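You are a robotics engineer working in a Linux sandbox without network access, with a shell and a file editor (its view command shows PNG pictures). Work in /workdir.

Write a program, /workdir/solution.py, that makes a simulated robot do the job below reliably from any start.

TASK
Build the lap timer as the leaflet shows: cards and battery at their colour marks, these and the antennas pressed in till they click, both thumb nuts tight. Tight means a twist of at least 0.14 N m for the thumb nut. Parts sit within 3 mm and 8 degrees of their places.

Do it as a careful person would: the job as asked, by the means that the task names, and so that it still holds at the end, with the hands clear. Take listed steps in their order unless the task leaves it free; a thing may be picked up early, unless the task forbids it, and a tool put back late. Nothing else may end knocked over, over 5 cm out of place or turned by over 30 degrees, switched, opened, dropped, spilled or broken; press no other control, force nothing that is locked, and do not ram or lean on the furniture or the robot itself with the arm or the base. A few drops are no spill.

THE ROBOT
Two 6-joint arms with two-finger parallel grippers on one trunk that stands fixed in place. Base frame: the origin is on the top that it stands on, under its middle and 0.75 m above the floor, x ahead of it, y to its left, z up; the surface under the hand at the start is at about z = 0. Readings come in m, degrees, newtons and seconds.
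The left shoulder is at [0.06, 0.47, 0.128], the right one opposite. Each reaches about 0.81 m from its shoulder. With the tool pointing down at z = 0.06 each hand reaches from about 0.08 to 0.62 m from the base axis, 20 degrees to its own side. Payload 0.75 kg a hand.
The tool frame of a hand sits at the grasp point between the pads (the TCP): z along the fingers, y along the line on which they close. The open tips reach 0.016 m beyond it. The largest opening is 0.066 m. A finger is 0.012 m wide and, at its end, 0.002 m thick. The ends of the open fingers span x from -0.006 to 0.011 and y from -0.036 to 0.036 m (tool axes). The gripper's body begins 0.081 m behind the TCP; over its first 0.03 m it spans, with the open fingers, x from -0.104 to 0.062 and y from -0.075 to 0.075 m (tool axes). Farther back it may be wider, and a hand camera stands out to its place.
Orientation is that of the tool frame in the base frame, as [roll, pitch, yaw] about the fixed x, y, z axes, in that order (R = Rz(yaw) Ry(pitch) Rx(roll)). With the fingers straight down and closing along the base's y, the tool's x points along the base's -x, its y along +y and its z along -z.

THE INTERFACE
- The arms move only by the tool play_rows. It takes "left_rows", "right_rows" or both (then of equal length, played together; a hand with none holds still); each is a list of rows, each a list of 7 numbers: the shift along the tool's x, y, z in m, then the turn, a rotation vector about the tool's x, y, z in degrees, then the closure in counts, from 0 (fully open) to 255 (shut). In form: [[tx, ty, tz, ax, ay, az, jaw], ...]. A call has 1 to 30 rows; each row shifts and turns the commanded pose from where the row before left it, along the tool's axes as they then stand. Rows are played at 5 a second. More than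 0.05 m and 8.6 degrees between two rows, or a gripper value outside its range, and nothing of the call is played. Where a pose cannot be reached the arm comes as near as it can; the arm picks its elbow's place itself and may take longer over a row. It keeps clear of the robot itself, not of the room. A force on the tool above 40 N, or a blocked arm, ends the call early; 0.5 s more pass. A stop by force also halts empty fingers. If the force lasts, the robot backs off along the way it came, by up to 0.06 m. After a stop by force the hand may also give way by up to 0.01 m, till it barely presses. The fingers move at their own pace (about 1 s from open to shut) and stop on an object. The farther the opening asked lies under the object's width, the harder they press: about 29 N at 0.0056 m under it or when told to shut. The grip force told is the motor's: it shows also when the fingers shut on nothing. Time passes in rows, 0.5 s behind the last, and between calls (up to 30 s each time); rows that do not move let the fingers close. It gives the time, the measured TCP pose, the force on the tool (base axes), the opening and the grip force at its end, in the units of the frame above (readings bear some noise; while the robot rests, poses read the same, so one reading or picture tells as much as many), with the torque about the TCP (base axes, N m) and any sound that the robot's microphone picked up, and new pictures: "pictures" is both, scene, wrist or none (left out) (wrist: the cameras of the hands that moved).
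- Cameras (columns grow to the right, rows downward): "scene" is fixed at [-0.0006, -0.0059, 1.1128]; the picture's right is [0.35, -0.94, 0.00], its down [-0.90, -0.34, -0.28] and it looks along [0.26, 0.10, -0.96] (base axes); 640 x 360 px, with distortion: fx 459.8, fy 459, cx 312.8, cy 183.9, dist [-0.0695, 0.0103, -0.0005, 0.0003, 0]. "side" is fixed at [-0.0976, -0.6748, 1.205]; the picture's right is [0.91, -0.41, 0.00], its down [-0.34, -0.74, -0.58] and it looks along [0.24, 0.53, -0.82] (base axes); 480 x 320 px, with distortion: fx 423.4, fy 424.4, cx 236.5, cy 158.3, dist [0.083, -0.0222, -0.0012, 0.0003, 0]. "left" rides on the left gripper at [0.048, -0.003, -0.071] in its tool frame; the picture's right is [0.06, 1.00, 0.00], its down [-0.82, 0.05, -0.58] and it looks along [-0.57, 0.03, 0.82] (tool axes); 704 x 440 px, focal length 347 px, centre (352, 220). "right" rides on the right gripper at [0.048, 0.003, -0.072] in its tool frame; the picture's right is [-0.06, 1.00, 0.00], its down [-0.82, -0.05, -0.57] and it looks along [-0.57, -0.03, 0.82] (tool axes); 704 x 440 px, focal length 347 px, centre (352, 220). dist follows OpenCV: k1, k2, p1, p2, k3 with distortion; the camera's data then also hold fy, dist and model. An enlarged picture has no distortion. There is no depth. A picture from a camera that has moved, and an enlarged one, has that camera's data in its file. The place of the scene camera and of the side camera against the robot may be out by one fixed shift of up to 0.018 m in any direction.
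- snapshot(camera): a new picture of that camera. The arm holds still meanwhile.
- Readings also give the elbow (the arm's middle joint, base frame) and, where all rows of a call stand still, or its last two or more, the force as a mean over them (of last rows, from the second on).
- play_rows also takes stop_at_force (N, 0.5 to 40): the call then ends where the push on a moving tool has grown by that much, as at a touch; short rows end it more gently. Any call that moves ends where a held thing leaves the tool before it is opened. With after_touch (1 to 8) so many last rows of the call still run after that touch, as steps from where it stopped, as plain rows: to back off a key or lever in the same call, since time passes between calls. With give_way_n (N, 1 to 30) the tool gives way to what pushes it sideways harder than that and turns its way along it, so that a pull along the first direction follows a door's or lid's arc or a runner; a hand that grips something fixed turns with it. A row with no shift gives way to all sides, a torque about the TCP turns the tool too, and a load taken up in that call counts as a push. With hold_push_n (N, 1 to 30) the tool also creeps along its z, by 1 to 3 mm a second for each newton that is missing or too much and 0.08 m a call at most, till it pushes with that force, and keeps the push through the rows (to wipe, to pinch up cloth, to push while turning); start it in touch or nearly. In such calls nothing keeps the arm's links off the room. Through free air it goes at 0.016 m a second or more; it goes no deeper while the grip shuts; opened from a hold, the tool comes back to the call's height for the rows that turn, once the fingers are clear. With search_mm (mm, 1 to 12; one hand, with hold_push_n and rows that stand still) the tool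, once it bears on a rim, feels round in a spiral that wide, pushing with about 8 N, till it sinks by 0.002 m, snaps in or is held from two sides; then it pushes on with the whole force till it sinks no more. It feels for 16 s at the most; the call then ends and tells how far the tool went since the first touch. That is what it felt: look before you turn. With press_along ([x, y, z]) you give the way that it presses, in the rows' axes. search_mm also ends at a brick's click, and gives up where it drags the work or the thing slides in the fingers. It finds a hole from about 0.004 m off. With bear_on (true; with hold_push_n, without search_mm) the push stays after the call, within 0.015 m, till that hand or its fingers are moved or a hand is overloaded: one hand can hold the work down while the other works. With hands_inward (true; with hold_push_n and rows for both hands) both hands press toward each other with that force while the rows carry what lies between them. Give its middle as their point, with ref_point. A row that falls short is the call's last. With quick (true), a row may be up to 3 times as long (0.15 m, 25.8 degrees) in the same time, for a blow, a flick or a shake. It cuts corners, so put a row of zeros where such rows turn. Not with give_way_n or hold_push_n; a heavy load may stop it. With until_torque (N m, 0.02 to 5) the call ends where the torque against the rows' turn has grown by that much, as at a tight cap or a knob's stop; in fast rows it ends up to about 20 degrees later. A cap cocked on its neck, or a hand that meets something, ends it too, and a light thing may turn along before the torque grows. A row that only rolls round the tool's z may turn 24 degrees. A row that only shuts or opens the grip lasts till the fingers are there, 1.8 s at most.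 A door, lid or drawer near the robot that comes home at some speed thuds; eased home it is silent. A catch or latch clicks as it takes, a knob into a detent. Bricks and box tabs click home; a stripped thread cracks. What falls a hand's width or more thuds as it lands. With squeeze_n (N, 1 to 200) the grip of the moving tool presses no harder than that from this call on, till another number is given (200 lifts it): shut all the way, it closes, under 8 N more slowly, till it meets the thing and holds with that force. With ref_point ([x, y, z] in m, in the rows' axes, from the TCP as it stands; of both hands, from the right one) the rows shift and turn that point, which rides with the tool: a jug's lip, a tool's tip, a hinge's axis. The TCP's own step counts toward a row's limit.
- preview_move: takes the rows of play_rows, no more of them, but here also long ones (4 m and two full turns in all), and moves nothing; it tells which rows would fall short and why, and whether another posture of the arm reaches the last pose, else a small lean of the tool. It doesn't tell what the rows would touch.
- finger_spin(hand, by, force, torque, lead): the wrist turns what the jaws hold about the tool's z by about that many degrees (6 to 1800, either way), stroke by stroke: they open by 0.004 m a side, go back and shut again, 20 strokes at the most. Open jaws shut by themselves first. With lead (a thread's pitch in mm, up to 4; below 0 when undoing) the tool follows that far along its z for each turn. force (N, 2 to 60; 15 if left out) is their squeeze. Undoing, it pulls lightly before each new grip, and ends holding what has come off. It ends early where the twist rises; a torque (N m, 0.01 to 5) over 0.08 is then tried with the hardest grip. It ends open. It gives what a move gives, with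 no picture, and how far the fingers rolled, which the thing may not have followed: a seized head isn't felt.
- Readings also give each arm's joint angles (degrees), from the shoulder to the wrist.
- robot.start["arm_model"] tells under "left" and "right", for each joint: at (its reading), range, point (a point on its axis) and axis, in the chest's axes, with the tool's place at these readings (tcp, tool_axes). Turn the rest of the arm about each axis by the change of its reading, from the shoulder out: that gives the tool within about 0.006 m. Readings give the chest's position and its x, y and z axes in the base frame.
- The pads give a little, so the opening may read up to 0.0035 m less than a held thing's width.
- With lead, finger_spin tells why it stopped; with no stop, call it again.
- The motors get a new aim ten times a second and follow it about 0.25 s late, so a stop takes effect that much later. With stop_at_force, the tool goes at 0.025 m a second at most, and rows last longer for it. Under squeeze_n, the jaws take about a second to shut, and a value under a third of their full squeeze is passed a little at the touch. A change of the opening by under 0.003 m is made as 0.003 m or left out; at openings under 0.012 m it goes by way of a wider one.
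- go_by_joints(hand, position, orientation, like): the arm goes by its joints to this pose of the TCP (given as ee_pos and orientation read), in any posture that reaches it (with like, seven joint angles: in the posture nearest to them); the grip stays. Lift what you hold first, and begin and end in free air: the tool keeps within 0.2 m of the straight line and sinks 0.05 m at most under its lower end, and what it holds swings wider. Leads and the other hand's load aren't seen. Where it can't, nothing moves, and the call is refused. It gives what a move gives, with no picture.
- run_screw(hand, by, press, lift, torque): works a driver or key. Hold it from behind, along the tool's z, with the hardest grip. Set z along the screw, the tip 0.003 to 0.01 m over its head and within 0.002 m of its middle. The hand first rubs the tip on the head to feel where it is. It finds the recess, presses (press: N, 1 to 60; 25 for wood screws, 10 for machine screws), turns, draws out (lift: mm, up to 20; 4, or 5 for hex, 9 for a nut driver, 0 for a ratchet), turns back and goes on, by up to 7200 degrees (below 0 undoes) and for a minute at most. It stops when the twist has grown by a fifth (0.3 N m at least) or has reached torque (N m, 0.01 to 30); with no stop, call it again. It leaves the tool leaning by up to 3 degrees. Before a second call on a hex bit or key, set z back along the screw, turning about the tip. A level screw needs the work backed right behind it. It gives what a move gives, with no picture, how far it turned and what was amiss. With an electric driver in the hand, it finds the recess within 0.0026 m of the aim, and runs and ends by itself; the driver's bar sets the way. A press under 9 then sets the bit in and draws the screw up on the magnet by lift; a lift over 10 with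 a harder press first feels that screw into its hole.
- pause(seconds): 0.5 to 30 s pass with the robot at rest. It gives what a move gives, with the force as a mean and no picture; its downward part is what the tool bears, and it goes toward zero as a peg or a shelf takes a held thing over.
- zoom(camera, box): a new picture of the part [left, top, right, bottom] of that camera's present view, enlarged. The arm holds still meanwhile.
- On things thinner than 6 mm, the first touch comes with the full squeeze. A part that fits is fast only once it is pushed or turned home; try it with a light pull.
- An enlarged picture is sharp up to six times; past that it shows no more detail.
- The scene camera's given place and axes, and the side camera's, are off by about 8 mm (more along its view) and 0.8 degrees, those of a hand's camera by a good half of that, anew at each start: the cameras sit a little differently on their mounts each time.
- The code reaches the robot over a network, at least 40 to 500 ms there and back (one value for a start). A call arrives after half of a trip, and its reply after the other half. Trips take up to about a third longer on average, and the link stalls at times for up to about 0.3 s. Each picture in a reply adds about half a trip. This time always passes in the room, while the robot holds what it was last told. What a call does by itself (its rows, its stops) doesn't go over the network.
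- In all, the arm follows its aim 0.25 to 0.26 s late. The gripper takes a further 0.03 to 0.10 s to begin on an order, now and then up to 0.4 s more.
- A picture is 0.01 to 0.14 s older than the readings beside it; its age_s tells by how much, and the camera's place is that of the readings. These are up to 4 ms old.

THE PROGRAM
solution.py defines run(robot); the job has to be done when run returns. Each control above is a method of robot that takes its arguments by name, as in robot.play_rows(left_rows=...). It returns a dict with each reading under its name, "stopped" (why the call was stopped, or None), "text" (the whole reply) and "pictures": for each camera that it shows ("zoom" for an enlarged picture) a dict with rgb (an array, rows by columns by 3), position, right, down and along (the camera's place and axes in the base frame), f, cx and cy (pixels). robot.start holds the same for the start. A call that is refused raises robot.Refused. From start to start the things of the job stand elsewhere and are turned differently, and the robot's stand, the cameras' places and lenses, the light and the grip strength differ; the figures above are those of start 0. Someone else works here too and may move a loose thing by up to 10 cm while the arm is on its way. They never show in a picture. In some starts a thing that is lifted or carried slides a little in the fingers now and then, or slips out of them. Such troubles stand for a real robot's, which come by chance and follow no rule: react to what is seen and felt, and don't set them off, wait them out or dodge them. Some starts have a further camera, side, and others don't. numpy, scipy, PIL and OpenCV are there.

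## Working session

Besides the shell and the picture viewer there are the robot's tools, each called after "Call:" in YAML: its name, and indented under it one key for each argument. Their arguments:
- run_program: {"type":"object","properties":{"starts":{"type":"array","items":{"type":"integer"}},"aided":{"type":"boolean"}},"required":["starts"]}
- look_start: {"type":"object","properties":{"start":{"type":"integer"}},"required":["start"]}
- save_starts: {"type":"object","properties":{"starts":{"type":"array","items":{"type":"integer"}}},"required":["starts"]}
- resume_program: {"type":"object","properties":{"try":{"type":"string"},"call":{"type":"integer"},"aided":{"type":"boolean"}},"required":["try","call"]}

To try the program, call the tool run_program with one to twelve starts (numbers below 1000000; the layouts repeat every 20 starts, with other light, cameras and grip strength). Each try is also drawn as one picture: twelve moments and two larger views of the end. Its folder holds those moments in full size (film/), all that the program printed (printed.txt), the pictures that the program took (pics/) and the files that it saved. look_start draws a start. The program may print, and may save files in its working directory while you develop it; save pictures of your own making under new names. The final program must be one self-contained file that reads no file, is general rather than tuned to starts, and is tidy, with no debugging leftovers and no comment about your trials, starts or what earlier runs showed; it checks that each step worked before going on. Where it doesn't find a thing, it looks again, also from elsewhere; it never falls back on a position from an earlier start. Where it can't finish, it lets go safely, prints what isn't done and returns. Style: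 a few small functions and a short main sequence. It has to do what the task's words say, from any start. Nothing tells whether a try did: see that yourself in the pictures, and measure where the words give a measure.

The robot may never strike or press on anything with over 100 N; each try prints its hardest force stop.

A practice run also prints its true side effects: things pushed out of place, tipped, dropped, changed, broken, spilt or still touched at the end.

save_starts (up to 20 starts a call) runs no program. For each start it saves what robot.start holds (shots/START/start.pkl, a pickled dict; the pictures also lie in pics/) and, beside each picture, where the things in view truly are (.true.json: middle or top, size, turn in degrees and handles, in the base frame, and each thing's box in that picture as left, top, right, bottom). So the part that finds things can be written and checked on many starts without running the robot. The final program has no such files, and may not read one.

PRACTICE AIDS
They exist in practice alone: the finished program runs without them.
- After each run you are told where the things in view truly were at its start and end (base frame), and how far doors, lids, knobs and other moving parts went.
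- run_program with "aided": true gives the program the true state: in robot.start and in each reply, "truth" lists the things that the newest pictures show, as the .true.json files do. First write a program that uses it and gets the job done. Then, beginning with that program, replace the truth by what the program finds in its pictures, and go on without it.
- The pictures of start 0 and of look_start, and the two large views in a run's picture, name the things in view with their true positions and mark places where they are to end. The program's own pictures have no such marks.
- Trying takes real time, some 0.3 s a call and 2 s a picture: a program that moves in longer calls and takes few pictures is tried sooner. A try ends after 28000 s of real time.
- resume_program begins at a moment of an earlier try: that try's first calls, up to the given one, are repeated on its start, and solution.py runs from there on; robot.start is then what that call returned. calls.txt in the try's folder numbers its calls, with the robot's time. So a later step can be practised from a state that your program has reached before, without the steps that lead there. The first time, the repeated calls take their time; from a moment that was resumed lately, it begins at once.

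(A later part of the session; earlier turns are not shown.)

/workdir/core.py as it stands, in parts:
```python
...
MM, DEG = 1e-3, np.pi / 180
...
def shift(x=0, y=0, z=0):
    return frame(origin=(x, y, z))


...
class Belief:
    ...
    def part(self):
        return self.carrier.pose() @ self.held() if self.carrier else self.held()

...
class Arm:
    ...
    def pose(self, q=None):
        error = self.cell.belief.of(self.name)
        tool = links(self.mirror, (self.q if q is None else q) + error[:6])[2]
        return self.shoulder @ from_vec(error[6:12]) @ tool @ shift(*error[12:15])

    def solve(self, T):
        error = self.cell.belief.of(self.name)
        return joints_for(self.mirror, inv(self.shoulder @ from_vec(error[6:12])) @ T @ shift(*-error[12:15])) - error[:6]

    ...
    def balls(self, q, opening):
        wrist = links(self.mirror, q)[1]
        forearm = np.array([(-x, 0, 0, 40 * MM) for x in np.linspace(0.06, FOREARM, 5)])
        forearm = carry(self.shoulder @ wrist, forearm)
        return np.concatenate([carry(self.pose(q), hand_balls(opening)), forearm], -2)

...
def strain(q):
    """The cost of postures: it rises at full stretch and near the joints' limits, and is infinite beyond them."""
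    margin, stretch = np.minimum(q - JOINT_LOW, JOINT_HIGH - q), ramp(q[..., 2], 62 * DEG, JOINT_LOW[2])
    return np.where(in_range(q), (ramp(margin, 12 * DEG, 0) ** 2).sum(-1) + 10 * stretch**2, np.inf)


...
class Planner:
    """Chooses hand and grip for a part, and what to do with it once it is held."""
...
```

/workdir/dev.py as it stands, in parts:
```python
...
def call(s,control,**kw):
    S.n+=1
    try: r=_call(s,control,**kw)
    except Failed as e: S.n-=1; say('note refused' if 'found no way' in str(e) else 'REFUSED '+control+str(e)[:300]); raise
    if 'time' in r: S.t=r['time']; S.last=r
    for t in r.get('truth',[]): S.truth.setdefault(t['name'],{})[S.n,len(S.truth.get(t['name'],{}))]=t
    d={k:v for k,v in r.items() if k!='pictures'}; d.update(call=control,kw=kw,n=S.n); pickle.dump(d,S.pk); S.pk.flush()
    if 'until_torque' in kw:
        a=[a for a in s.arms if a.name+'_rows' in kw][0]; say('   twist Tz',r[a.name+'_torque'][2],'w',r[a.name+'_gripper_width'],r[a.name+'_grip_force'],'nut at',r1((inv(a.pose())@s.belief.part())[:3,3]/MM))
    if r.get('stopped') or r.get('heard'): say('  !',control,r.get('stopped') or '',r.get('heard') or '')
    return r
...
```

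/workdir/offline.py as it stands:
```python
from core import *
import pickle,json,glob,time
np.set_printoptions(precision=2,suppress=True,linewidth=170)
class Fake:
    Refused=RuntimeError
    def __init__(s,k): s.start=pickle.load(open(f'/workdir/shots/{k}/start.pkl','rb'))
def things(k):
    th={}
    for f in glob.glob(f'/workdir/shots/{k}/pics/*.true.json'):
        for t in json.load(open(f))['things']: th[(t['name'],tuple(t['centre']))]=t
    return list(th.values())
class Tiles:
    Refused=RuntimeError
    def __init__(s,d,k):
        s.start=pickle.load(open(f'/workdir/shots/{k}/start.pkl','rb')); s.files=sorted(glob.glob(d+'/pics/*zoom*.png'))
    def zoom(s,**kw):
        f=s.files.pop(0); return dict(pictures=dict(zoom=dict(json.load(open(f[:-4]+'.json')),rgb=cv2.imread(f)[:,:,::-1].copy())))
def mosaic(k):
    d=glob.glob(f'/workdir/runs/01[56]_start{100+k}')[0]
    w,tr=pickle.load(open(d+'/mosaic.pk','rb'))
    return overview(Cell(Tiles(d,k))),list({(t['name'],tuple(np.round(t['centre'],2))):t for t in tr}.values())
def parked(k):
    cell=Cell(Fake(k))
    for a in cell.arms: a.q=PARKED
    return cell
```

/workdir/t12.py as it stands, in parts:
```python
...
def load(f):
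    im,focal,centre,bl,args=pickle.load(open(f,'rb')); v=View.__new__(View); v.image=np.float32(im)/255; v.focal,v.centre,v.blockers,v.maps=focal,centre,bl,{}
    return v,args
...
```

Call:
run_program:
  starts: [240,247,250,253,255,256,257,258,252,244]
  aided: true

```text
start 240: the program ran to its end; ended at 1080 s after 845 calls; force stops 0; side effects: none; picture: runs/032_start240/film.png
truly, at the start (base frame, m): timer base middle [0.346, 0.02, 0.031], turned -90.0 degrees; timer cover middle [0.461, 0.395, 0.02], turned 115.0 degrees; receiver card middle [0.265, 0.308, 0.025], turned -159.0 degrees; receiver card middle [0.238, 0.379, 0.025], turned -159.0 degrees; receiver card middle [0.279, 0.273, 0.026], turned -159.0 degrees; receiver card middle [0.251, 0.344, 0.025], turned -159.0 degrees; timer battery middle [0.203, 0.129, 0.011], turned -56.0 degrees; thumb nut middle [0.401, -0.19, 0.007], turned 154.0 degrees; thumb nut middle [0.124, -0.289, 0.007], turned 78.0 degrees; antenna middle [0.342, -0.206, 0.043], turned 177.0 degrees; antenna middle [0.34, -0.253, 0.043], turned 177.0 degrees; antenna middle [0.337, -0.301, 0.043], turned 177.0 degrees; antenna middle [0.334, -0.349, 0.043], turned 177.0 degrees; antenna holder middle [0.338, -0.277, 0.007], turned -93.0 degrees; card holder middle [0.269, 0.306, 0.007], turned -69.0 degrees; leaflet middle [0.577, 0.006, 0.133], turned -86.0 degrees
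truly, at the end (base frame, m): timer base middle [0.343, 0.021, 0.031], turned -90.0 degrees; timer cover middle [0.325, 0.02, 0.036], turned 90.0 degrees; receiver card middle [0.324, 0.101, 0.029], turned -180.0 degrees; receiver card middle [0.324, 0.065, 0.029], turned -180.0 degrees; receiver card middle [0.324, 0.029, 0.03], turned -180.0 degrees; receiver card middle [0.324, -0.007, 0.029], turned 180.0 degrees; timer battery middle [0.325, -0.051, 0.03], turned -180.0 degrees; thumb nut middle [0.324, 0.133, 0.061], turned 3.0 degrees; thumb nut middle [0.324, -0.091, 0.062], turned -82.0 degrees; antenna middle [0.38, 0.102, 0.045], turned 163.0 degrees; antenna middle [0.38, 0.048, 0.045], turned -18.0 degrees; antenna middle [0.38, -0.006, 0.045], turned 42.0 degrees; antenna middle [0.38, -0.06, 0.045], turned -154.0 degrees; card holder middle [0.263, 0.306, 0.007], turned -68.0 degrees; cracked boom middle [0.268, 0.691, 0.024], turned -82.0 degrees; antenna holder middle [0.335, -0.279, 0.007], turned -93.0 degrees

start 247: the program ran to its end; ended at 1187 s after 906 calls; force stops 0; side effects: none; picture: runs/032_start247/film.png
truly, at the start (base frame, m): timer base middle [0.237, -0.027, 0.031], turned -16.0 degrees; timer cover middle [0.507, 0.246, 0.02], turned 26.0 degrees; receiver card middle [0.283, 0.207, 0.025], turned 180.0 degrees; receiver card middle [0.282, 0.283, 0.025], turned 180.0 degrees; receiver card middle [0.283, 0.17, 0.026], turned -180.0 degrees; receiver card middle [0.282, 0.246, 0.025], turned -180.0 degrees; timer battery middle [0.212, 0.166, 0.011], turned -157.0 degrees; thumb nut middle [0.267, -0.293, 0.007], turned -26.0 degrees; thumb nut middle [0.13, -0.264, 0.007], turned 144.0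 degrees; antenna middle [0.335, -0.284, 0.043], turned -178.0 degrees; antenna middle [0.337, -0.332, 0.043], turned -178.0 degrees; antenna middle [0.339, -0.38, 0.043], turned -178.0 degrees; antenna middle [0.341, -0.428, 0.043], turned -178.0 degrees; card holder middle [0.286, 0.204, 0.007], turned -90.0 degrees; antenna holder middle [0.338, -0.356, 0.007], turned -88.0 degrees; leaflet middle [0.519, -0.123, 0.133], turned -95.0 degrees
truly, at the end (base frame, m): timer base middle [0.235, -0.03, 0.031], turned -17.0 degrees; timer cover middle [0.23, -0.047, 0.036], turned -17.0 degrees; receiver card middle [0.153, -0.025, 0.029], turned -106.0 degrees; receiver card middle [0.188, -0.035, 0.029], turned -106.0 degrees; receiver card middle [0.222, -0.046, 0.03], turned -107.0 degrees; receiver card middle [0.257, -0.056, 0.03], turned 73.0 degrees; timer battery middle [0.299, -0.069, 0.029], turned -107.0 degrees; thumb nut middle [0.337, -0.08, 0.062], turned -111.0 degrees; thumb nut middle [0.123, -0.016, 0.061], turned 43.0 degrees; antenna middle [0.168, 0.029, 0.045], turned -151.0 degrees; antenna middle [0.22, 0.013, 0.045], turned 170.0 degrees; antenna middle [0.272, -0.002, 0.045], turned -121.0 degrees; antenna middle [0.324, -0.018, 0.045], turned -43.0 degrees; cracked boom middle [0.218, 0.591, 0.024], turned -82.0 degrees; antenna holder middle [0.334, -0.357, 0.007], turned -88.0 degrees; card holder middle [0.278, 0.207, 0.007], turned -89.0 degrees

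start 250: the program ran to its end; ended at 1349 s after 959 calls; force stops 0; side effects: none; picture: runs/032_start250/film.png
truly, at the start (base frame, m): timer base middle [0.212, -0.084, 0.031], turned -161.0 degrees; timer cover middle [0.428, 0.235, 0.02], turned 141.0 degrees; receiver card middle [0.182, 0.162, 0.025], turned 179.0 degrees; receiver card middle [0.182, 0.238, 0.025], turned 179.0 degrees; receiver card middle [0.181, 0.125, 0.026], turned 180.0 degrees; receiver card middle [0.182, 0.201, 0.025], turned 180.0 degrees; timer battery middle [0.333, 0.047, 0.011], turned -24.0 degrees; thumb nut middle [0.228, -0.222, 0.007], turned -162.0 degrees; thumb nut middle [0.037, -0.318, 0.007], turned 114.0 degrees; antenna middle [0.243, -0.312, 0.043], turned -163.0 degrees; antenna middle [0.257, -0.357, 0.043], turned -163.0 degrees; antenna middle [0.272, -0.403, 0.043], turned -163.0 degrees; antenna middle [0.286, -0.449, 0.043], turned -163.0 degrees; card holder middle [0.185, 0.159, 0.007], turned -90.0 degrees; antenna holder middle [0.264, -0.38, 0.007], turned -73.0 degrees; leaflet middle [0.487, -0.171, 0.133], turned -93.0 degrees
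truly, at the end (base frame, m): timer base middle [0.215, -0.085, 0.031], turned -159.0 degrees; timer cover middle [0.208, -0.068, 0.036], turned -159.0 degrees; receiver card middle [0.283, -0.039, 0.029], turned 111.0 degrees; receiver card middle [0.249, -0.051, 0.03], turned 111.0 degrees; receiver card middle [0.215, -0.064, 0.029], turned -69.0 degrees; receiver card middle [0.182, -0.077, 0.03], turned -69.0 degrees; timer battery middle [0.141, -0.093, 0.029], turned 111.0 degrees; thumb nut middle [0.313, -0.027, 0.061], turned 62.0 degrees; thumb nut middle [0.103, -0.107, 0.062], turned -154.0 degrees; antenna middle [0.303, -0.091, 0.045], turned 128.0 degrees; antenna middle [0.253, -0.11, 0.045], turned 159.0 degrees; antenna middle [0.203, -0.129, 0.045], turned -110.0 degrees; antenna middle [0.152, -0.148, 0.045], turned -146.0 degrees; cracked boom middle [0.218, 0.591, 0.024], turned -82.0 degrees; antenna holder middle [0.261, -0.382, 0.007], turned -72.0 degrees; boom middle [0.243, 0.801, 0.024], turned -120.0 degrees
thumb nut 2: the hand did not get round the thumb nut 2

start 253: the program ran to its end; ended at 1481 s after 1044 calls; force stops 0; side effects: none; picture: runs/032_start253/film.png
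truly, at the start (base frame, m): timer base middle [0.201, 0.006, 0.031], turned 179.0 degrees; timer cover middle [0.452, 0.186, 0.02], turned 9.0 degrees; receiver card middle [0.206, 0.224, 0.025], turned 179.0 degrees; receiver card middle [0.206, 0.3, 0.025], turned 179.0 degrees; receiver card middle [0.205, 0.186, 0.026], turned 180.0 degrees; receiver card middle [0.206, 0.262, 0.025], turned 180.0 degrees; timer battery middle [0.266, 0.169, 0.011], turned -91.0 degrees; thumb nut middle [0.163, -0.284, 0.007], turned 98.0 degrees; thumb nut middle [0.054, -0.201, 0.007], turned -6.0 degrees; antenna middle [0.246, -0.132, 0.043], turned -177.0 degrees; antenna middle [0.248, -0.18, 0.043], turned -177.0 degrees; antenna middle [0.25, -0.228, 0.043], turned -177.0 degrees; antenna middle [0.252, -0.276, 0.043], turned -177.0 degrees; card holder middle [0.209, 0.22, 0.007], turned -90.0 degrees; antenna holder middle [0.249, -0.204, 0.007], turned -87.0 degrees; leaflet middle [0.499, -0.135, 0.133], turned -94.0 degrees
truly, at the end (base frame, m): timer base middle [0.231, 0.034, 0.031], turned 174.0 degrees; timer cover middle [0.233, 0.052, 0.036], turned -6.0 degrees; receiver card middle [0.313, 0.044, 0.029], turned -96.0 degrees; receiver card middle [0.277, 0.048, 0.029], turned -96.0 degrees; receiver card middle [0.241, 0.052, 0.03], turned -96.0 degrees; receiver card middle [0.206, 0.055, 0.029], turned -96.0 degrees; timer battery middle [0.162, 0.06, 0.029], turned 84.0 degrees; thumb nut middle [0.122, 0.064, 0.062], turned -31.0 degrees; thumb nut middle [0.345, 0.041, 0.061], turned -97.0 degrees; antenna middle [0.308, -0.011, 0.045], turned 168.0 degrees; antenna middle [0.255, -0.006, 0.045], turned 108.0 degrees; antenna middle [0.201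, -0.001, 0.045], turned -147.0 degrees; antenna middle [0.147, 0.005, 0.045], turned -134.0 degrees; cracked boom middle [0.168, 0.591, 0.024], turned -82.0 degrees; card holder middle [0.203, 0.224, 0.007], turned -90.0 degrees; antenna holder middle [0.246, -0.208, 0.007], turned -87.0 degrees
battery: the battery is not where it was

start 255: the program ran to its end; ended at 1389 s after 918 calls; force stops 0; side effects: none; picture: runs/032_start255/film.png
truly, at the start (base frame, m): timer base middle [0.304, -0.068, 0.031], turned -10.0 degrees; timer cover middle [0.439, 0.27, 0.02], turned 83.0 degrees; receiver card middle [0.242, 0.27, 0.025], turned 163.0 degrees; receiver card middle [0.263, 0.343, 0.025], turned 163.0 degrees; receiver card middle [0.231, 0.234, 0.026], turned 164.0 degrees; receiver card middle [0.252, 0.307, 0.025], turned 164.0 degrees; timer battery middle [0.341, 0.075, 0.011], turned -150.0 degrees; thumb nut middle [0.219, -0.19, 0.007], turned -69.0 degrees; thumb nut middle [0.178, -0.309, 0.007], turned 84.0 degrees; antenna middle [0.423, -0.216, 0.043], turned 174.0 degrees; antenna middle [0.419, -0.263, 0.043], turned 174.0 degrees; antenna middle [0.414, -0.311, 0.043], turned 174.0 degrees; antenna middle [0.409, -0.359, 0.043], turned 174.0 degrees; antenna holder middle [0.416, -0.287, 0.007], turned -96.0 degrees; card holder middle [0.243, 0.266, 0.007], turned -106.0 degrees; leaflet middle [0.614, -0.004, 0.133], turned -86.0 degrees
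truly, at the end (base frame, m): timer base middle [0.303, -0.074, 0.031], turned -10.0 degrees; timer cover middle [0.3, -0.092, 0.036], turned 170.0 degrees; receiver card middle [0.221, -0.078, 0.03], turned 80.0 degrees; receiver card middle [0.256, -0.085, 0.029], turned -99.0 degrees; receiver card middle [0.292, -0.091, 0.029], turned -100.0 degrees; receiver card middle [0.327, -0.097, 0.029], turned -100.0 degrees; timer battery middle [0.37, -0.105, 0.029], turned -100.0 degrees; thumb nut middle [0.189, -0.073, 0.061], turned -98.0 degrees; thumb nut middle [0.41, -0.112, 0.062], turned -102.0 degrees; antenna middle [0.23, -0.023, 0.045], turned -152.0 degrees; antenna middle [0.283, -0.032, 0.045], turned 118.0 degrees; antenna middle [0.336, -0.042, 0.045], turned -162.0 degrees; antenna middle [0.389, -0.051, 0.045], turned -85.0 degrees; cracked boom middle [0.268, 0.641, 0.024], turned -82.0 degrees; card holder middle [0.236, 0.268, 0.007], turned -106.0 degrees; antenna holder middle [0.412, -0.289, 0.007], turned -96.0 degrees
cover: there is no view of the base

start 256: the program ran to its end; ended at 1720 s after 986 calls; force stops 0; side effects: none; picture: runs/032_start256/film.png
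truly, at the start (base frame, m): timer base middle [0.286, -0.036, 0.031], turned 155.0 degrees; timer cover middle [0.488, 0.277, 0.02], turned 89.0 degrees; receiver card middle [0.28, 0.189, 0.026], turned -152.0 degrees; receiver card middle [0.244, 0.255, 0.025], turned -152.0 degrees; receiver card middle [0.298, 0.156, 0.026], turned -152.0 degrees; receiver card middle [0.262, 0.222, 0.025], turned -152.0 degrees; timer battery middle [0.088, 0.091, 0.011], turned -35.0 degrees; thumb nut middle [0.201, -0.272, 0.007], turned -55.0 degrees; thumb nut middle [0.162, -0.335, 0.007], turned -12.0 degrees; antenna middle [0.355, -0.189, 0.043], turned 171.0 degrees; antenna middle [0.348, -0.236, 0.043], turned 171.0 degrees; antenna middle [0.34, -0.283, 0.043], turned 171.0 degrees; antenna middle [0.332, -0.331, 0.043], turned 171.0 degrees; antenna holder middle [0.344, -0.26, 0.007], turned -99.0 degrees; card holder middle [0.285, 0.187, 0.007], turned -62.0 degrees; leaflet middle [0.565, -0.146, 0.133], turned -91.0 degrees
truly, at the end (base frame, m): timer base middle [0.29, -0.035, 0.031], turned 155.0 degrees; timer cover middle [0.298, -0.018, 0.036], turned 155.0 degrees; receiver card middle [0.371, -0.052, 0.029], turned 64.0 degrees; receiver card middle [0.338, -0.036, 0.029], turned -115.0 degrees; receiver card middle [0.306, -0.021, 0.03], turned 65.0 degrees; receiver card middle [0.273, -0.006, 0.029], turned 65.0 degrees; timer battery middle [0.233, 0.013, 0.029], turned 65.0 degrees; thumb nut middle [0.4, -0.066, 0.061], turned -126.0 degrees; thumb nut middle [0.197, 0.03, 0.062], turned -38.0 degrees; antenna middle [0.348, -0.103, 0.045], turned 179.0 degrees; antenna middle [0.299, -0.08, 0.045], turned 180.0 degrees; antenna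 middle [0.25, -0.057, 0.045], turned 180.0 degrees; antenna middle [0.201, -0.034, 0.045], turned -141.0 degrees; cracked boom middle [0.218, 0.591, 0.024], turned -82.0 degrees; antenna holder middle [0.34, -0.263, 0.007], turned -99.0 degrees; card holder middle [0.28, 0.189, 0.007], turned -61.0 degrees
battery: the battery is not where it was
antenna 4: the base is not where it was
antenna 4: the base is not where it was

start 257: the program ran to its end; ended at 1137 s after 909 calls; force stops 0; side effects: none; picture: runs/032_start257/film.png
truly, at the start (base frame, m): timer base middle [0.3, 0.05, 0.031], turned -23.0 degrees; timer cover middle [0.361, 0.334, 0.02], turned 76.0 degrees; receiver card middle [0.214, 0.312, 0.026], turned 166.0 degrees; receiver card middle [0.233, 0.386, 0.026], turned 166.0 degrees; receiver card middle [0.205, 0.275, 0.026], turned 166.0 degrees; receiver card middle [0.223, 0.349, 0.026], turned 166.0 degrees; timer battery middle [0.194, 0.233, 0.026], turned 166.0 degrees; thumb nut middle [0.234, -0.165, 0.007], turned 67.0 degrees; thumb nut middle [0.131, -0.169, 0.007], turned -97.0 degrees; antenna middle [0.452, -0.178, 0.043], turned 159.0 degrees; antenna middle [0.435, -0.222, 0.043], turned 159.0 degrees; antenna middle [0.418, -0.267, 0.043], turned 159.0 degrees; antenna middle [0.401, -0.312, 0.043], turned 159.0 degrees; antenna holder middle [0.426, -0.245, 0.007], turned -111.0 degrees; card holder middle [0.213, 0.308, 0.007], turned -104.0 degrees; leaflet middle [0.592, 0.105, 0.133], turned -88.0 degrees
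truly, at the end (base frame, m): timer base middle [0.299, 0.053, 0.031], turned -27.0 degrees; timer cover middle [0.291, 0.037, 0.036], turned 153.0 degrees; receiver card middle [0.219, 0.072, 0.03], turned -117.0 degrees; receiver card middle [0.252, 0.056, 0.03], turned -117.0 degrees; receiver card middle [0.284, 0.04, 0.03], turned -117.0 degrees; receiver card middle [0.316, 0.024, 0.029], turned -117.0 degrees; timer battery middle [0.355, 0.004, 0.029], turned -117.0 degrees; thumb nut middle [0.191, 0.087, 0.061], turned -107.0 degrees; thumb nut middle [0.391, -0.014, 0.062], turned 84.0 degrees; antenna middle [0.244, 0.123, 0.045], turned 167.0 degrees; antenna middle [0.292, 0.098, 0.045], turned 171.0 degrees; antenna middle [0.34, 0.074, 0.045], turned 173.0 degrees; antenna middle [0.388, 0.05, 0.045], turned -136.0 degrees; card holder middle [0.212, 0.31, 0.007], turned -104.0 degrees; cracked boom middle [0.268, 0.691, 0.024], turned -82.0 degrees; antenna holder middle [0.423, -0.247, 0.007], turned -111.0 degrees

start 258: the program ran to its end; ended at 445 s after 281 calls; force stops 0; side effects: none; picture: runs/032_start258/film.png
truly, at the start (base frame, m): timer base middle [0.327, -0.066, 0.031], turned -94.0 degrees; timer cover middle [0.27, 0.223, 0.02], turned 102.0 degrees; receiver card middle [0.153, 0.162, 0.025], turned 178.0 degrees; receiver card middle [0.154, 0.238, 0.025], turned 179.0 degrees; receiver card middle [0.152, 0.125, 0.026], turned 179.0 degrees; receiver card middle [0.153, 0.2, 0.025], turned 179.0 degrees; timer battery middle [0.042, -0.08, 0.011], turned -105.0 degrees; thumb nut middle [0.231, -0.166, 0.007], turned -92.0 degrees; thumb nut middle [0.118, -0.261, 0.007], turned 143.0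 degrees; antenna middle [0.271, -0.276, 0.043], turned 174.0 degrees; antenna middle [0.266, -0.324, 0.043], turned 174.0 degrees; antenna middle [0.26, -0.372, 0.043], turned 174.0 degrees; antenna middle [0.255, -0.419, 0.043], turned 174.0 degrees; leaflet middle [0.508, -0.035, 0.133], turned -89.0 degrees; antenna holder middle [0.263, -0.348, 0.007], turned -96.0 degrees; card holder middle [0.155, 0.159, 0.007], turned -91.0 degrees
truly, at the end (base frame, m): timer base middle [0.327, -0.066, 0.031], turned -94.0 degrees; timer cover middle [0.27, 0.223, 0.02], turned 102.0 degrees; receiver card middle [0.314, 0.015, 0.029], turned -4.0 degrees; receiver card middle [0.311, -0.021, 0.029], turned -5.0 degrees; receiver card middle [0.308, -0.057, 0.029], turned 176.0 degrees; receiver card middle [0.306, -0.093, 0.029], turned -5.0 degrees; timer battery middle [0.042, -0.08, 0.011], turned -105.0 degrees; thumb nut middle [0.231, -0.166, 0.007], turned -92.0 degrees; thumb nut middle [0.118, -0.261, 0.007], turned 143.0 degrees; antenna middle [0.271, -0.276, 0.043], turned 174.0 degrees; antenna middle [0.266, -0.324, 0.043], turned 174.0 degrees; antenna middle [0.26, -0.372, 0.043], turned 174.0 degrees; antenna middle [0.255, -0.419, 0.043], turned 174.0 degrees; cracked boom middle [0.168, 0.591, 0.024], turned -82.0 degrees; antenna holder middle [0.263, -0.348, 0.007], turned -96.0 degrees; card holder middle [0.152, 0.162, 0.007], turned -91.0 degrees
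battery: no hand can take the battery to its place
battery: no hand can take the battery to its place
battery: no hand can take the battery to its place
battery: no hand can take the battery to its place
battery: no hand can take the battery to its place
battery: no hand can take the battery to its place
battery: no hand can take the battery to its place
battery: no hand can take the battery to its place
no hand can take the battery to its place
Not done: battery, cover, thumb nut 1, thumb nut 2, antenna 1, antenna 2, antenna 3, antenna 4

start 252: the program ran to its end; ended at 575 s after 328 calls; force stops 0; side effects: none; picture: runs/032_start252/film.png
truly, at the start (base frame, m): timer base middle [0.206, -0.163, 0.031], turned -176.0 degrees; timer cover middle [0.327, 0.357, 0.02], turned -172.0 degrees; receiver card middle [0.268, 0.176, 0.026], turned 171.0 degrees; receiver card middle [0.28, 0.251, 0.025], turned 171.0 degrees; receiver card middle [0.262, 0.139, 0.026], turned 171.0 degrees; receiver card middle [0.274, 0.214, 0.025], turned 171.0 degrees; timer battery middle [0.144, 0.035, 0.011], turned 85.0 degrees; thumb nut middle [0.246, -0.328, 0.007], turned -136.0 degrees; thumb nut middle [0.158, -0.391, 0.007], turned 58.0 degrees; antenna middle [0.332, -0.268, 0.043], turned 180.0 degrees; antenna middle [0.332, -0.316, 0.043], turned 180.0 degrees; antenna middle [0.332, -0.364, 0.043], turned 180.0 degrees; antenna middle [0.332, -0.412, 0.043], turned 180.0 degrees; leaflet middle [0.51, -0.041, 0.133], turned -80.0 degrees; card holder middle [0.271, 0.172, 0.007], turned -99.0 degrees; antenna holder middle [0.332, -0.34, 0.007], turned -90.0 degrees
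truly, at the end (base frame, m): timer base middle [0.206, -0.163, 0.031], turned -176.0 degrees; timer cover middle [0.327, 0.357, 0.02], turned -172.0 degrees; receiver card middle [0.285, -0.138, 0.029], turned 94.0 degrees; receiver card middle [0.249, -0.141, 0.029], turned -86.0 degrees; receiver card middle [0.213, -0.144, 0.03], turned 95.0 degrees; receiver card middle [0.13, 0.306, 0.005], turned 68.0 degrees; timer battery middle [0.144, 0.035, 0.011], turned 85.0 degrees; thumb nut middle [0.246, -0.328, 0.007], turned -136.0 degrees; thumb nut middle [0.158, -0.391, 0.007], turned 58.0 degrees; antenna middle [0.332, -0.268, 0.043], turned 180.0 degrees; antenna middle [0.332, -0.316, 0.043], turned 180.0 degrees; antenna middle [0.332, -0.364, 0.043], turned 180.0 degrees; antenna middle [0.332, -0.412, 0.043], turned 180.0 degrees; cracked boom middle [0.218, 0.591, 0.024], turned -82.0 degrees; antenna holder middle [0.332, -0.34, 0.007], turned -90.0 degrees; boom middle [0.243, 0.801, 0.024], turned -120.0 degrees
orange card: a pose is out of reach
orange card: the orange card cannot be brought to its place
orange card: the orange card cannot be brought to its place
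orange card: the orange card cannot be brought to its place
orange card: the orange card cannot be brought to its place
orange card: the orange card cannot be brought to its place
orange card: the orange card cannot be brought to its place
orange card: the orange card cannot be brought to its place
the orange card cannot be brought to its place
the orange card is not where it was
Not done: orange card, battery, cover, thumb nut 1, thumb nut 2, antenna 1, antenna 2, antenna 3, antenna 4

start 244: the program ran to its end; ended at 1209 s after 941 calls; force stops 0; side effects: none; picture: runs/032_start244/film.png
truly, at the start (base frame, m): timer base middle [0.312, -0.144, 0.031], turned 177.0 degrees; timer cover middle [0.554, 0.164, 0.02], turned 16.0 degrees; receiver card middle [0.309, 0.168, 0.026], turned 177.0 degrees; receiver card middle [0.313, 0.244, 0.025], turned 176.0 degrees; receiver card middle [0.307, 0.13, 0.026], turned 177.0 degrees; receiver card middle [0.311, 0.206, 0.025], turned 176.0 degrees; timer battery middle [0.284, 0.028, 0.011], turned 126.0 degrees; thumb nut middle [0.272, -0.312, 0.007], turned -16.0 degrees; thumb nut middle [0.237, -0.366, 0.007], turned 162.0 degrees; antenna middle [0.418, -0.267, 0.043], turned 175.0 degrees; antenna middle [0.414, -0.314, 0.043], turned 175.0 degrees; antenna middle [0.409, -0.362, 0.043], turned 175.0 degrees; antenna middle [0.405, -0.41, 0.043], turned 175.0 degrees; card holder middle [0.312, 0.164, 0.007], turned -93.0 degrees; leaflet middle [0.579, -0.159, 0.133], turned -93.0 degrees; antenna holder middle [0.411, -0.338, 0.007], turned -95.0 degrees
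truly, at the end (base frame, m): timer base middle [0.31, -0.15, 0.031], turned 176.0 degrees; timer cover middle [0.311, -0.132, 0.036], turned 176.0 degrees; timer battery middle [0.239, -0.126, 0.03], turned 86.0 degrees; thumb nut middle [0.423, -0.139, 0.061], turned -108.0 degrees; thumb nut middle [0.199, -0.124, 0.062], turned -86.0 degrees; antenna middle [0.388, -0.193, 0.045], turned -158.0 degrees; antenna middle [0.334, -0.189, 0.045], turned -157.0 degrees; antenna middle [0.28, -0.185, 0.045], turned -147.0 degrees; antenna middle [0.226, -0.182, 0.045], turned -148.0 degrees; cracked boom middle [0.268, 0.591, 0.024], turned -82.0 degrees; antenna holder middle [0.407, -0.34, 0.007], turned -96.0 degrees; boom middle [0.293, 0.801, 0.024], turned -120.0 degrees; card holder middle [0.31, 0.166, 0.007], turned -93.0 degrees
```

```bash
cd /workdir
cp core.py keep/core_032.py; cat lg.py rg.py; python3 lg.py 032 | sed 's/note refused//g' | grep -A1 -E "start25[28]" | cut -c1-2500
```

```text
"""brief view of logs: lg.py RUN [pattern]"""
import sys,glob,re
for d in sorted(glob.glob(f'/workdir/runs/{sys.argv[1]}*'),key=lambda d:int(d.split('start')[1])):
    out=[]; lands=0
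    for l in open(d+'/log.txt'):
        w=l.split()
        if len(w)<2: continue
        if w[1]=='land': lands+=1
        elif 'TAKE' in l: out.append(f"\n  {w[0]} "+' '.join(w[3:w.index('at')]))
        elif w[1]=='press': out.append(f"p{w[2]}:{w[5]}" + (f"({w[3]},{w[4]})" if w[2] in('8','4') else ''))
        elif w[1]=='stroke':
            if w[-1]=='True' or w[2]!='0.08': out.append(f"s{w[2][1:]}:{w[4]}{w[-1][0]}")
            else: out.append('.')
        elif w[1]=='!' and 'torque grew' in l: pass
        elif w[1]=='!' and w[-1]=='snap' and len(w)==4: out.append('SNAP')
        elif w[1]=='!': out.append('['+' '.join(w[3:])[:70]+']')
        elif w[1] in('FAILED','GAVE','REFUSED'): out.append(f'<{w[0]} '+' '.join(w[1:])[:80]+'>')
        elif w[1] in('released','note'): out.append(' '.join(w[1:]))
        elif 'BAD' in l: out.append(f'BAD{w[0]}{w[2]}{w[3]}')
        elif len(w)>2 and w[2] in('HAND_OVER','SET_DOWN','SURVEY','TIGHTEN','MAKE_ROOM','GIVE_UP'): out.append(w[2][:4])
        elif len(w)>2 and w[2]=='END': out.append(f'END {w[0]} {w[1]} lands {lands}')
        elif 'Error' in l: out.append(l.strip())
    print(d.split('/')[-1],' '.join(out))
"""rg.py RUN a b: log lines between calls a and b"""
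import sys
a,b=int(sys.argv[2]),int(sys.argv[3])
for l in open(f'/workdir/runs/{sys.argv[1]}/log.txt'):
    w=l.split()
    if w and w[0].isdigit() and a<=int(w[0])<=b: print(' '.join(w)[:130])
032_start252 SURV SURV 
  56 red card right w34 tilt45  p8:2.7(0.3,0.0) p12:1.2 SNAP p16:-0.8 
--
032_start258 SURV SURV 
  58 red card left w34 tilt0 p8:4.0(0.2,0.0) p12:2.1 SNAP p16:-1.0 
```

View /workdir/runs/032_start258/film.png

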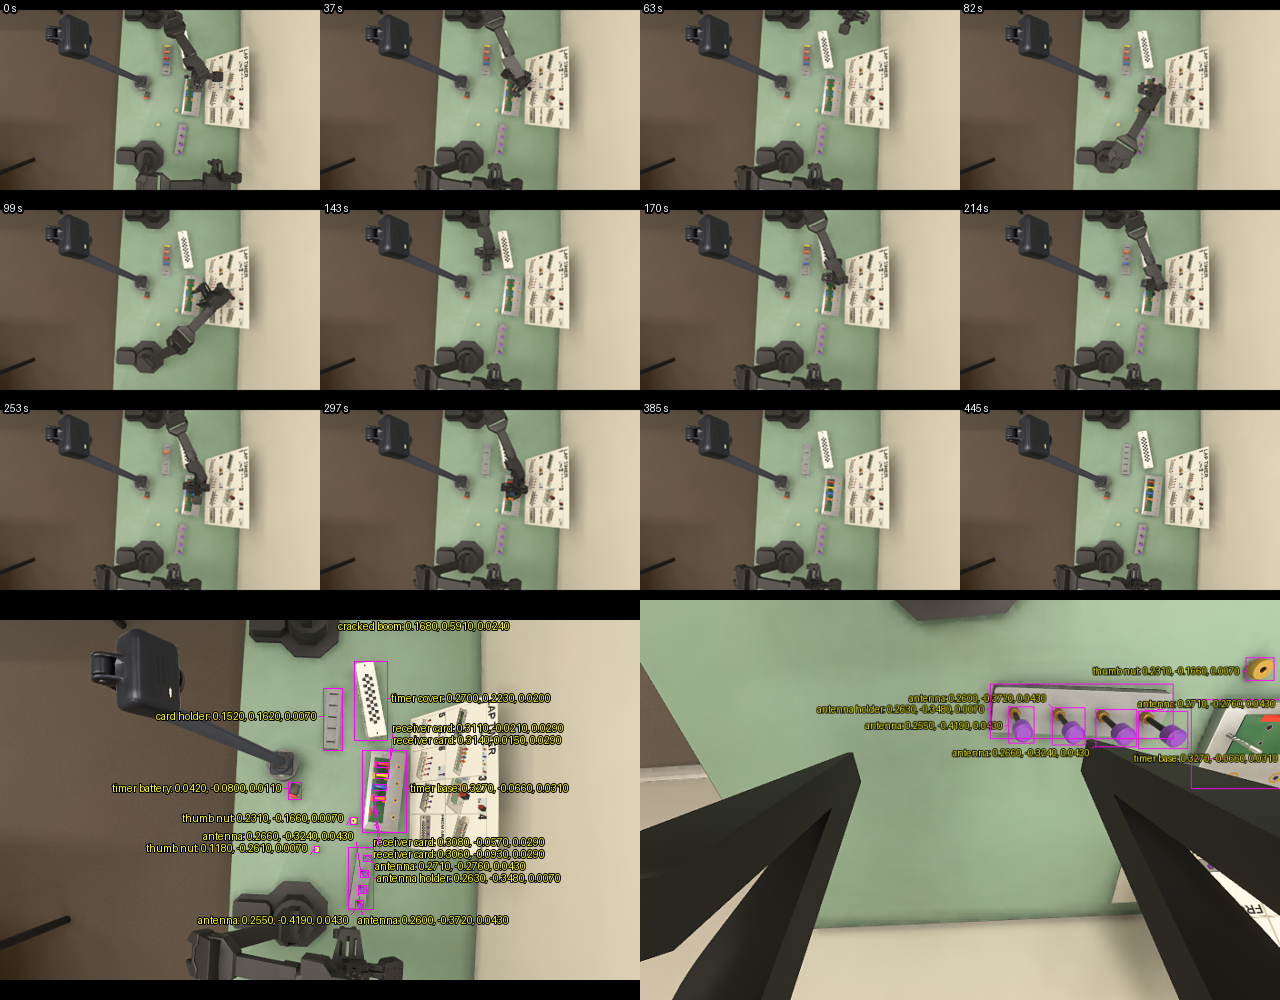

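```bash
cd /workdir; python3 lg.py 032_start252 | sed 's/note refused//g' | cut -c1-900; grep -n "base .*|" runs/032_start258/log.txt | head -4 | cut -c1-250; ls runs/032_start258/ck* runs/032_start252/ck*; cat > t15.py <<'E'
from offline import *
import core,sys
cell,_,_=pickle.load(open(sys.argv[1],'rb')); part=cell.parts[4]; cell.work=part
print(part.pose)
pl=Planner(cell,part)
for arm in cell.arms:
  for g in part.grips:
    T=part.pose@g.tool; q=arm.solve(np.array([T,shift(z=.025)@T]))
    if abs(T[2,1])>.4 or T[2,2]>-.2: continue
    gaps=pl.room.gaps(arm.balls(q,g.opening)).min(1) if np.isfinite(q).all() else None
    print(arm.name,int(g.width/MM),'z',T[:3,2].round(2),'x',T[:3,0].round(1),(q[0]/DEG).round(),'strain',strain(q).round(1),None if gaps is None else (gaps[:3]/MM).round(),None if gaps is None else round(gaps[3:].min()/MM),'seat',pl.seating[arm,g].min().round(1))
E
python3 t15.py runs/032_start258/ck_4.pk
```

```text
032_start252 SURV SURV 
  56 red card right w34 tilt45  p8:2.7(0.3,0.0) p12:1.2 SNAP p16:-0.8 
  94 yellow card left w9 tilt30 p8:3.7(0.1,-0.4) SNAP p12:0.3 
  136 blue card right w34 tilt30 p8:2.8(0.6,0.4) SNAP p12:0.8 
  174 orange card left w9 tilt30 p8:7.6(0.2,2.2) p12:7.6 p16:7.2 p20:3.0 p24:1.1 p28:0.9 p32:-0.0 p36:-2.2 p8:8.2(-0.2,0.0) p12:6.0 p16:3.5 p20:3.4 p24:3.3 p28:2.7 p32:1.3 p36:-5.3 <248 FAILED a pose is out of reach> SURV <263 FAILED the orange card cannot be brought to its place> SURV <272 FAILED the orange card cannot be brought to its place> SURV <281 FAILED the orange card cannot be brought to its place> SURV <290 FAILED the orange card cannot be brought to its place> SURV <299 FAILED the orange card cannot be brought to its place> SURV <308 FAILED the orange card cannot be brought to its place> SURV <317 FAILED the orange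 card cannot be brought to its place> GIVE SET_ BAD325part11/74 <325 FAILED the orange card is not where it was> END 327 t574 lands 25
3:  13    see base 482/576   -1.3 2.1 -11.8 0.2 -0.2 0.2 | res -0.9 1.5 -7.7 0.0 -0.0 0.0
4:  13   base 323.5 -54.3 -95.4 | le_(409,-25) re(156,175) ye(158,251) bl(155,137) or(157,213) ba_(53,-66) co(274,234) th(228,-151) th(114,-244) an(265,-261) an(259,-309) an(253,-356) an(247,-403) missing []
6:  17    see base 436/523   26.7 -8.3 6.9 -2.6 -4.9 2.5 | res 0.1 -1.1 -1.6 -0.1 -0.0 0.0
7:  21    see base 481/568   0.1 1.3 -0.7 0.5 -0.2 0.8 | res 0.1 -0.0 -0.7 0.0 -0.0 0.1
runs/032_start252/ck_0.pk
runs/032_start252/ck_1.pk
runs/032_start252/ck_2.pk
runs/032_start252/ck_3.pk
runs/032_start258/ck_0.pk
runs/032_start258/ck_1.pk
runs/032_start258/ck_2.pk
runs/032_start258/ck_3.pk
runs/032_start258/ck_4.pk
[[ 0.    0.25 -0.97  0.05]
 [-0.    0.97  0.25 -0.08]
 [ 1.    0.    0.    0.01]
 [ 0.    0.    0.    1.  ]]
left 44 z [ 0.93 -0.24 -0.26] x [-0.3  0.1 -1. ] [114.  59.  63. -67.  88. 125.] strain [0.2 0.1] [-40. -51. -54.] 134 seat inf
left 44 z [ 0.84 -0.22 -0.5 ] x [-0.5  0.1 -0.9] [112.  52.  66. -55.  80. 120.] strain [0. 0.] [-14. -51. -49.] 133 seat inf
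left 44 z [ 0.68 -0.18 -0.71] x [-0.7  0.2 -0.7] [108.  47.  68. -42.  73. 112.] strain [0. 0.] [  3. -45. -52.] 131 seat inf
left 44 z [ 0.93 -0.24 -0.26] x [ 0.3 -0.1  1. ] [114.  60.  63. -67.  88. -55.] strain [0.3 0.1] [-71. -51. -54.] 134 seat inf
left 44 z [ 0.84 -0.22 -0.5 ] x [ 0.5 -0.1  0.9] [112.  53.  66. -55.  80. -60.] strain [0. 0.] [-35. -51. -49.] 134 seat inf
left 44 z [ 0.68 -0.18 -0.71] x [ 0.7 -0.2  0.7] [109.  47.  68. -42.  73. -68.] strain [0. 0.] [  2. -49. -51.] 132 seat inf
left 44 z [ 0.48 -0.13 -0.87] x [-0.8  0.2 -0.5] [102.  44.  67. -27.  69. 101.] strain [0. 0.] [  3. -31. -61.] 124 seat inf
left 44 z [ 0. -0. -1.] x [-1.   0.3 -0. ] [91. 45. 60.  5. 72. 78.] strain [0.  0.1] [  4. -11. -18.] 114 seat inf
left 44 z [ 0.25 -0.07 -0.97] x [-0.9  0.2 -0.3] [ 97.  43.  65. -11.  69.  89.] strain [0. 0.] [  3. -20. -65.] 120 seat inf
left 44 z [-0.25  0.07 -0.97] x [-0.9  0.2  0.3] [86. 49. 54. 19. 79. 70.] strain [0.4 0.7] [ 3. -4. 13.] 90 seat inf
left 44 z [-0.48  0.13 -0.87] x [-0.8  0.2  0.5] [81. 55. 46. 32. 88. 65.] strain [1.7 2.2] [ 3. -3. 16.] 56 seat inf
left 44 z [ 0.48 -0.13 -0.87] x [ 0.8 -0.2  0.5] [103.  44.  67. -27.  69. -79.] strain [0. 0.] [  3. -39. -60.] 126 seat inf
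left 44 z [-0.  0. -1.] x [ 1.  -0.3 -0. ] [  92.   44.   61.    5.   72. -101.] strain [0.  0.1] [  4. -17. -24.] 117 seat inf
left 44 z [ 0.25 -0.07 -0.97] x [ 0.9 -0.2  0.3] [ 98.  43.  65. -11.  69. -90.] strain [0. 0.] [  3. -27. -66.] 123 seat inf
left 44 z [-0.25  0.07 -0.97] x [ 0.9 -0.2 -0.3] [  87.   48.   55.   19.   79. -109.] strain [0.3 0.5] [ 3. -9. -5.] 111 seat inf
left 44 z [-0.48  0.13 -0.87] x [ 0.8 -0.2 -0.5] [  82.   54.   48.   32.   88. -114.] strain [1.4 1.9] [ 3. -4.  4.] 95 seat inf
right 44 z [ 0.93 -0.24 -0.26] x [-0.3  0.1 -1. ] [117.  52.  78. -50. 107. 143.] strain [0. 0.] [-40. -51. -54.] 134 seat 0.6
right 44 z [ 0.84 -0.22 -0.5 ] x [-0.5  0.1 -0.9] [115.  44.  84. -42.  96. 142.] strain [0. 0.] [-14. -51. -49.] 133 seat inf
right 44 z [ 0.68 -0.18 -0.71] x [-0.7  0.2 -0.7] [112.  36.  90. -35.  84. 139.] strain [0. 0.] [  3. -45. -50.] 131 seat inf
right 44 z [ 0.93 -0.24 -0.26] x [ 0.3 -0.1  1. ] [117.  53.  78. -50. 107. -37.] strain [0. 0.] [-71. -51. -54.] 134 seat 0.9
right 44 z [ 0.84 -0.22 -0.5 ] x [ 0.5 -0.1  0.9] [115.  45.  83. -42.  96. -38.] strain [0. 0.] [-35. -51. -49.] 134 seat 1.5
right 44 z [ 0.68 -0.18 -0.71] x [ 0.7 -0.2  0.7] [112.  37.  89. -35.  84. -41.] strain [0. 0.] [  2. -49. -51.] 132 seat 2.3
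right 44 z [ 0.48 -0.13 -0.87] x [-0.8  0.2 -0.5] [106.  28.  97. -27.  72. 132.] strain [0. 0.] [  3. -31. -48.] 124 seat inf
right 44 z [ 0. -0. -1.] x [-1.   0.3 -0. ] [ 93.  18. 108.  -0.  53. 107.] strain [0. 0.] [  4. -11. -15.] 114 seat inf
right 44 z [ 0.25 -0.07 -0.97] x [-0.9  0.2 -0.3] [100.  22. 103. -16.  61. 122.] strain [0. 0.] [  3. -20. -41.] 120 seat inf
right 44 z [-0.25  0.07 -0.97] x [-0.9  0.2  0.3] [ 86.  17. 111.  19.  49.  88.] strain [0. 0.] [ 3. -4. 13.] 90 seat inf
right 44 z [-0.48  0.13 -0.87] x [-0.8  0.2  0.5] [ 78.  19. 114.  38.  51.  67.] strain [0. 0.] [ 3. -3. 16.] 56 seat inf
right 44 z [ 0.48 -0.13 -0.87] x [ 0.8 -0.2  0.5] [107.  29.  97. -27.  72. -47.] strain [0. 0.] [  3. -39. -49.] 126 seat inf
right 44 z [-0.  0. -1.] x [ 1.  -0.3 -0. ] [ 94.  19. 107.  -0.  53. -72.] strain [0. 0.] [  4. -17. -22.] 117 seat inf
right 44 z [ 0.25 -0.07 -0.97] x [ 0.9 -0.2  0.3] [101.  23. 102. -15.  61. -57.] strain [0. 0.] [  3. -27. -43.] 123 seat inf
right 44 z [-0.25  0.07 -0.97] x [ 0.9 -0.2 -0.3] [ 87.  17. 111.  19.  49. -91.] strain [0. 0.] [ 3. -9. -5.] 111 seat inf
right 44 z [-0.48  0.13 -0.87] x [ 0.8 -0.2 -0.5] [  79.   19.  113.   38.   51. -112.] strain [0. 0.] [ 3. -4.  4.] 95 seat inf
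```

```bash
cd /workdir && python3 - <<'E'
from offline import *
for k in range(20):
    th=things(k); b=[t for t in th if 'battery' in t['name']]
    print(k,[(np.round(np.array(t['centre'])*1000),t['yaw']) for t in b][:1],end='; ')
print()
c=pickle.load(open('v/cell18.pk','rb')); print(c.parts[4].pose.round(3))
E
ls runs/032_start258/pics | head -30; python3 rg.py 032_start252 170 263 | grep -v "land\|refused"
```

```text
0 [(array([203., 129.,  11.]), -56.0)]; 1 [(array([219., -51.,  11.]), -99.0)]; 2 [(array([213., 152.,  11.]), 75.0)]; 3 [(array([192., 219.,  11.]), 57.0)]; 4 [(array([284.,  28.,  11.]), 126.0)]; 5 [(array([ 39., 131.,  11.]), -3.0)]; 6 [(array([262.,  86.,  11.]), 157.0)]; 7 [(array([212., 166.,  11.]), -157.0)]; 8 [(array([248., 195.,  11.]), -11.0)]; 9 [(array([170., -14.,  11.]), 37.0)]; 10 [(array([333.,  47.,  11.]), -24.0)]; 11 [(array([284.,  71.,  11.]), -47.0)]; 12 [(array([144.,  35.,  11.]), 85.0)]; 13 [(array([266., 169.,  11.]), -91.0)]; 14 [(array([272.,  56.,  11.]), 169.0)]; 15 [(array([341.,  75.,  11.]), -150.0)]; 16 [(array([88., 91., 11.]), -35.0)]; 17 [(array([194., 233.,  26.]), 166.0)]; 18 [(array([ 42., -80.,  11.]), -105.0)]; 19 [(array([152., -66.,  11.]), 113.0)]; 
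[[ 0.    0.25 -0.97  0.06]
 [-0.    0.97  0.25 -0.09]
 [ 1.    0.    0.    0.01]
 [ 0.    0.    0.    1.  ]]
000_left.json
000_left.png
000_right.json
000_right.png
000_scene.json
000_scene.png
000_side.json
000_side.png
006_zoom.json
006_zoom.png
007_zoom.json
007_zoom.png
008_zoom.json
008_zoom.png
009_zoom.json
009_zoom.png
010_zoom.json
010_zoom.png
011_zoom.json
011_zoom.png
012_zoom.json
012_zoom.png
013_zoom.json
013_zoom.png
014_zoom.json
014_zoom.png
015_left.json
015_left.png
019_left.json
019_left.png
170 press 8 0.6 0.4 2.8 tilt 0.2 F 1.9 2.5 9.2
171 ! play_rows snap
171 press 12 0.6 0.5 0.8 tilt 0.2 F 3.7 2.2 8.2
174 t273 CHECKPOINT 3
174 t273 TAKE orange card left w9 tilt30 at 269.2 212.4 14.0
180 see part 81/81 -2.0 -7.6 4.9 0.2 0.0 -0.2 | res -0.1 -3.1 4.1 0.2 -0.0 -0.0
185 see part 90/115 -0.4 -3.8 3.5 1.2 -0.7 -0.1 | res -0.1 -2.2 2.4 1.1 -0.6 -0.1
189 shut 7.8
191 t296 INSERT
196 see part 58/62 -0.2 0.1 -0.1 0.5 0.1 -0.2 | res -0.0 -0.0 0.0 0.4 -0.0 -0.2
196 see base 168/213 -0.1 0.2 -0.2 0.0 0.0 0.0 | res -0.0 0.1 -0.1 0.0 0.0 0.0
213 press 8 0.2 2.2 7.6 tilt 0.7 F 1.2 -3.8 14.8
214 press 12 0.2 2.1 7.6 tilt 0.7 F -0.3 1.6 15.5
215 press 16 0.2 1.6 7.2 tilt 0.6 F 1.2 -4.1 21.4
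216 press 20 0.1 -3.7 3.0 tilt 0.8 F 0.6 3.1 23.2
217 press 24 0.0 -5.0 1.1 tilt 1.2 F -0.9 6.8 28.2
218 press 28 0.1 -4.8 0.9 tilt 1.1 F 0.2 4.0 30.3
219 press 32 0.5 -5.0 -0.0 tilt 1.1 F 0.0 1.7 32.9
220 press 36 0.3 -5.4 -2.2 tilt 1.3 F -0.4 3.0 33.4
224 see part 69/78 J1 -0.4 5.6 7.7 16.0 0.9 0.1 | res -0.1 -0.3 -0.5 0.4 0.6 0.1
224 see base 170/221 -0.1 -0.1 0.1 0.1 0.0 -0.0 | res 0.0 -0.1 0.1 0.0 0.0 -0.0
237 press 8 -0.2 0.0 8.2 tilt 0.3 F -1.6 10.7 13.7
238 press 12 -0.3 -1.8 6.0 tilt 0.3 F -1.8 10.9 17.3
239 press 16 -0.1 -3.2 3.5 tilt 0.8 F -0.6 5.5 20.4
240 press 20 -0.2 -3.2 3.4 tilt 0.8 F -0.1 4.8 25.3
241 press 24 -0.2 -3.1 3.3 tilt 0.8 F -0.6 8.0 29.7
242 press 28 0.1 -3.3 2.7 tilt 0.8 F -2.4 11.6 30.5
243 press 32 0.0 -3.3 1.3 tilt 0.9 F -1.0 7.0 32.7
244 press 36 -0.3 -3.9 -5.3 tilt 1.4 F -3.1 17.2 29.3
248 see part 65/69 J1 -0.2 3.3 9.9 14.5 0.9 -0.1 | res -0.0 -0.4 0.1 0.7 0.7 -0.2
248 see base 252/310 -0.0 0.7 -0.1 0.0 0.1 0.0 | res -0.0 0.1 -0.1 0.0 0.0 0.0
248 FAILED a pose is out of reach
248 t367 STAND_BACK
250 t369 SURVEY
263 see base 472/616 -1.3 0.2 -6.0 0.2 0.0 -0.1 | res -1.1 0.5 -4.5 0.1 0.0 -0.0
263 base 204.9 -161.3 -175.3 | le_(412,-57) or(182,478) ba_(131,36) co(321,355) th(245,-326) th(159,-390) an(331,-266) an(331,-314
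263 FAILED the orange card cannot be brought to its place
263 t376 STAND_BACK
263 t376 SURVEY
```

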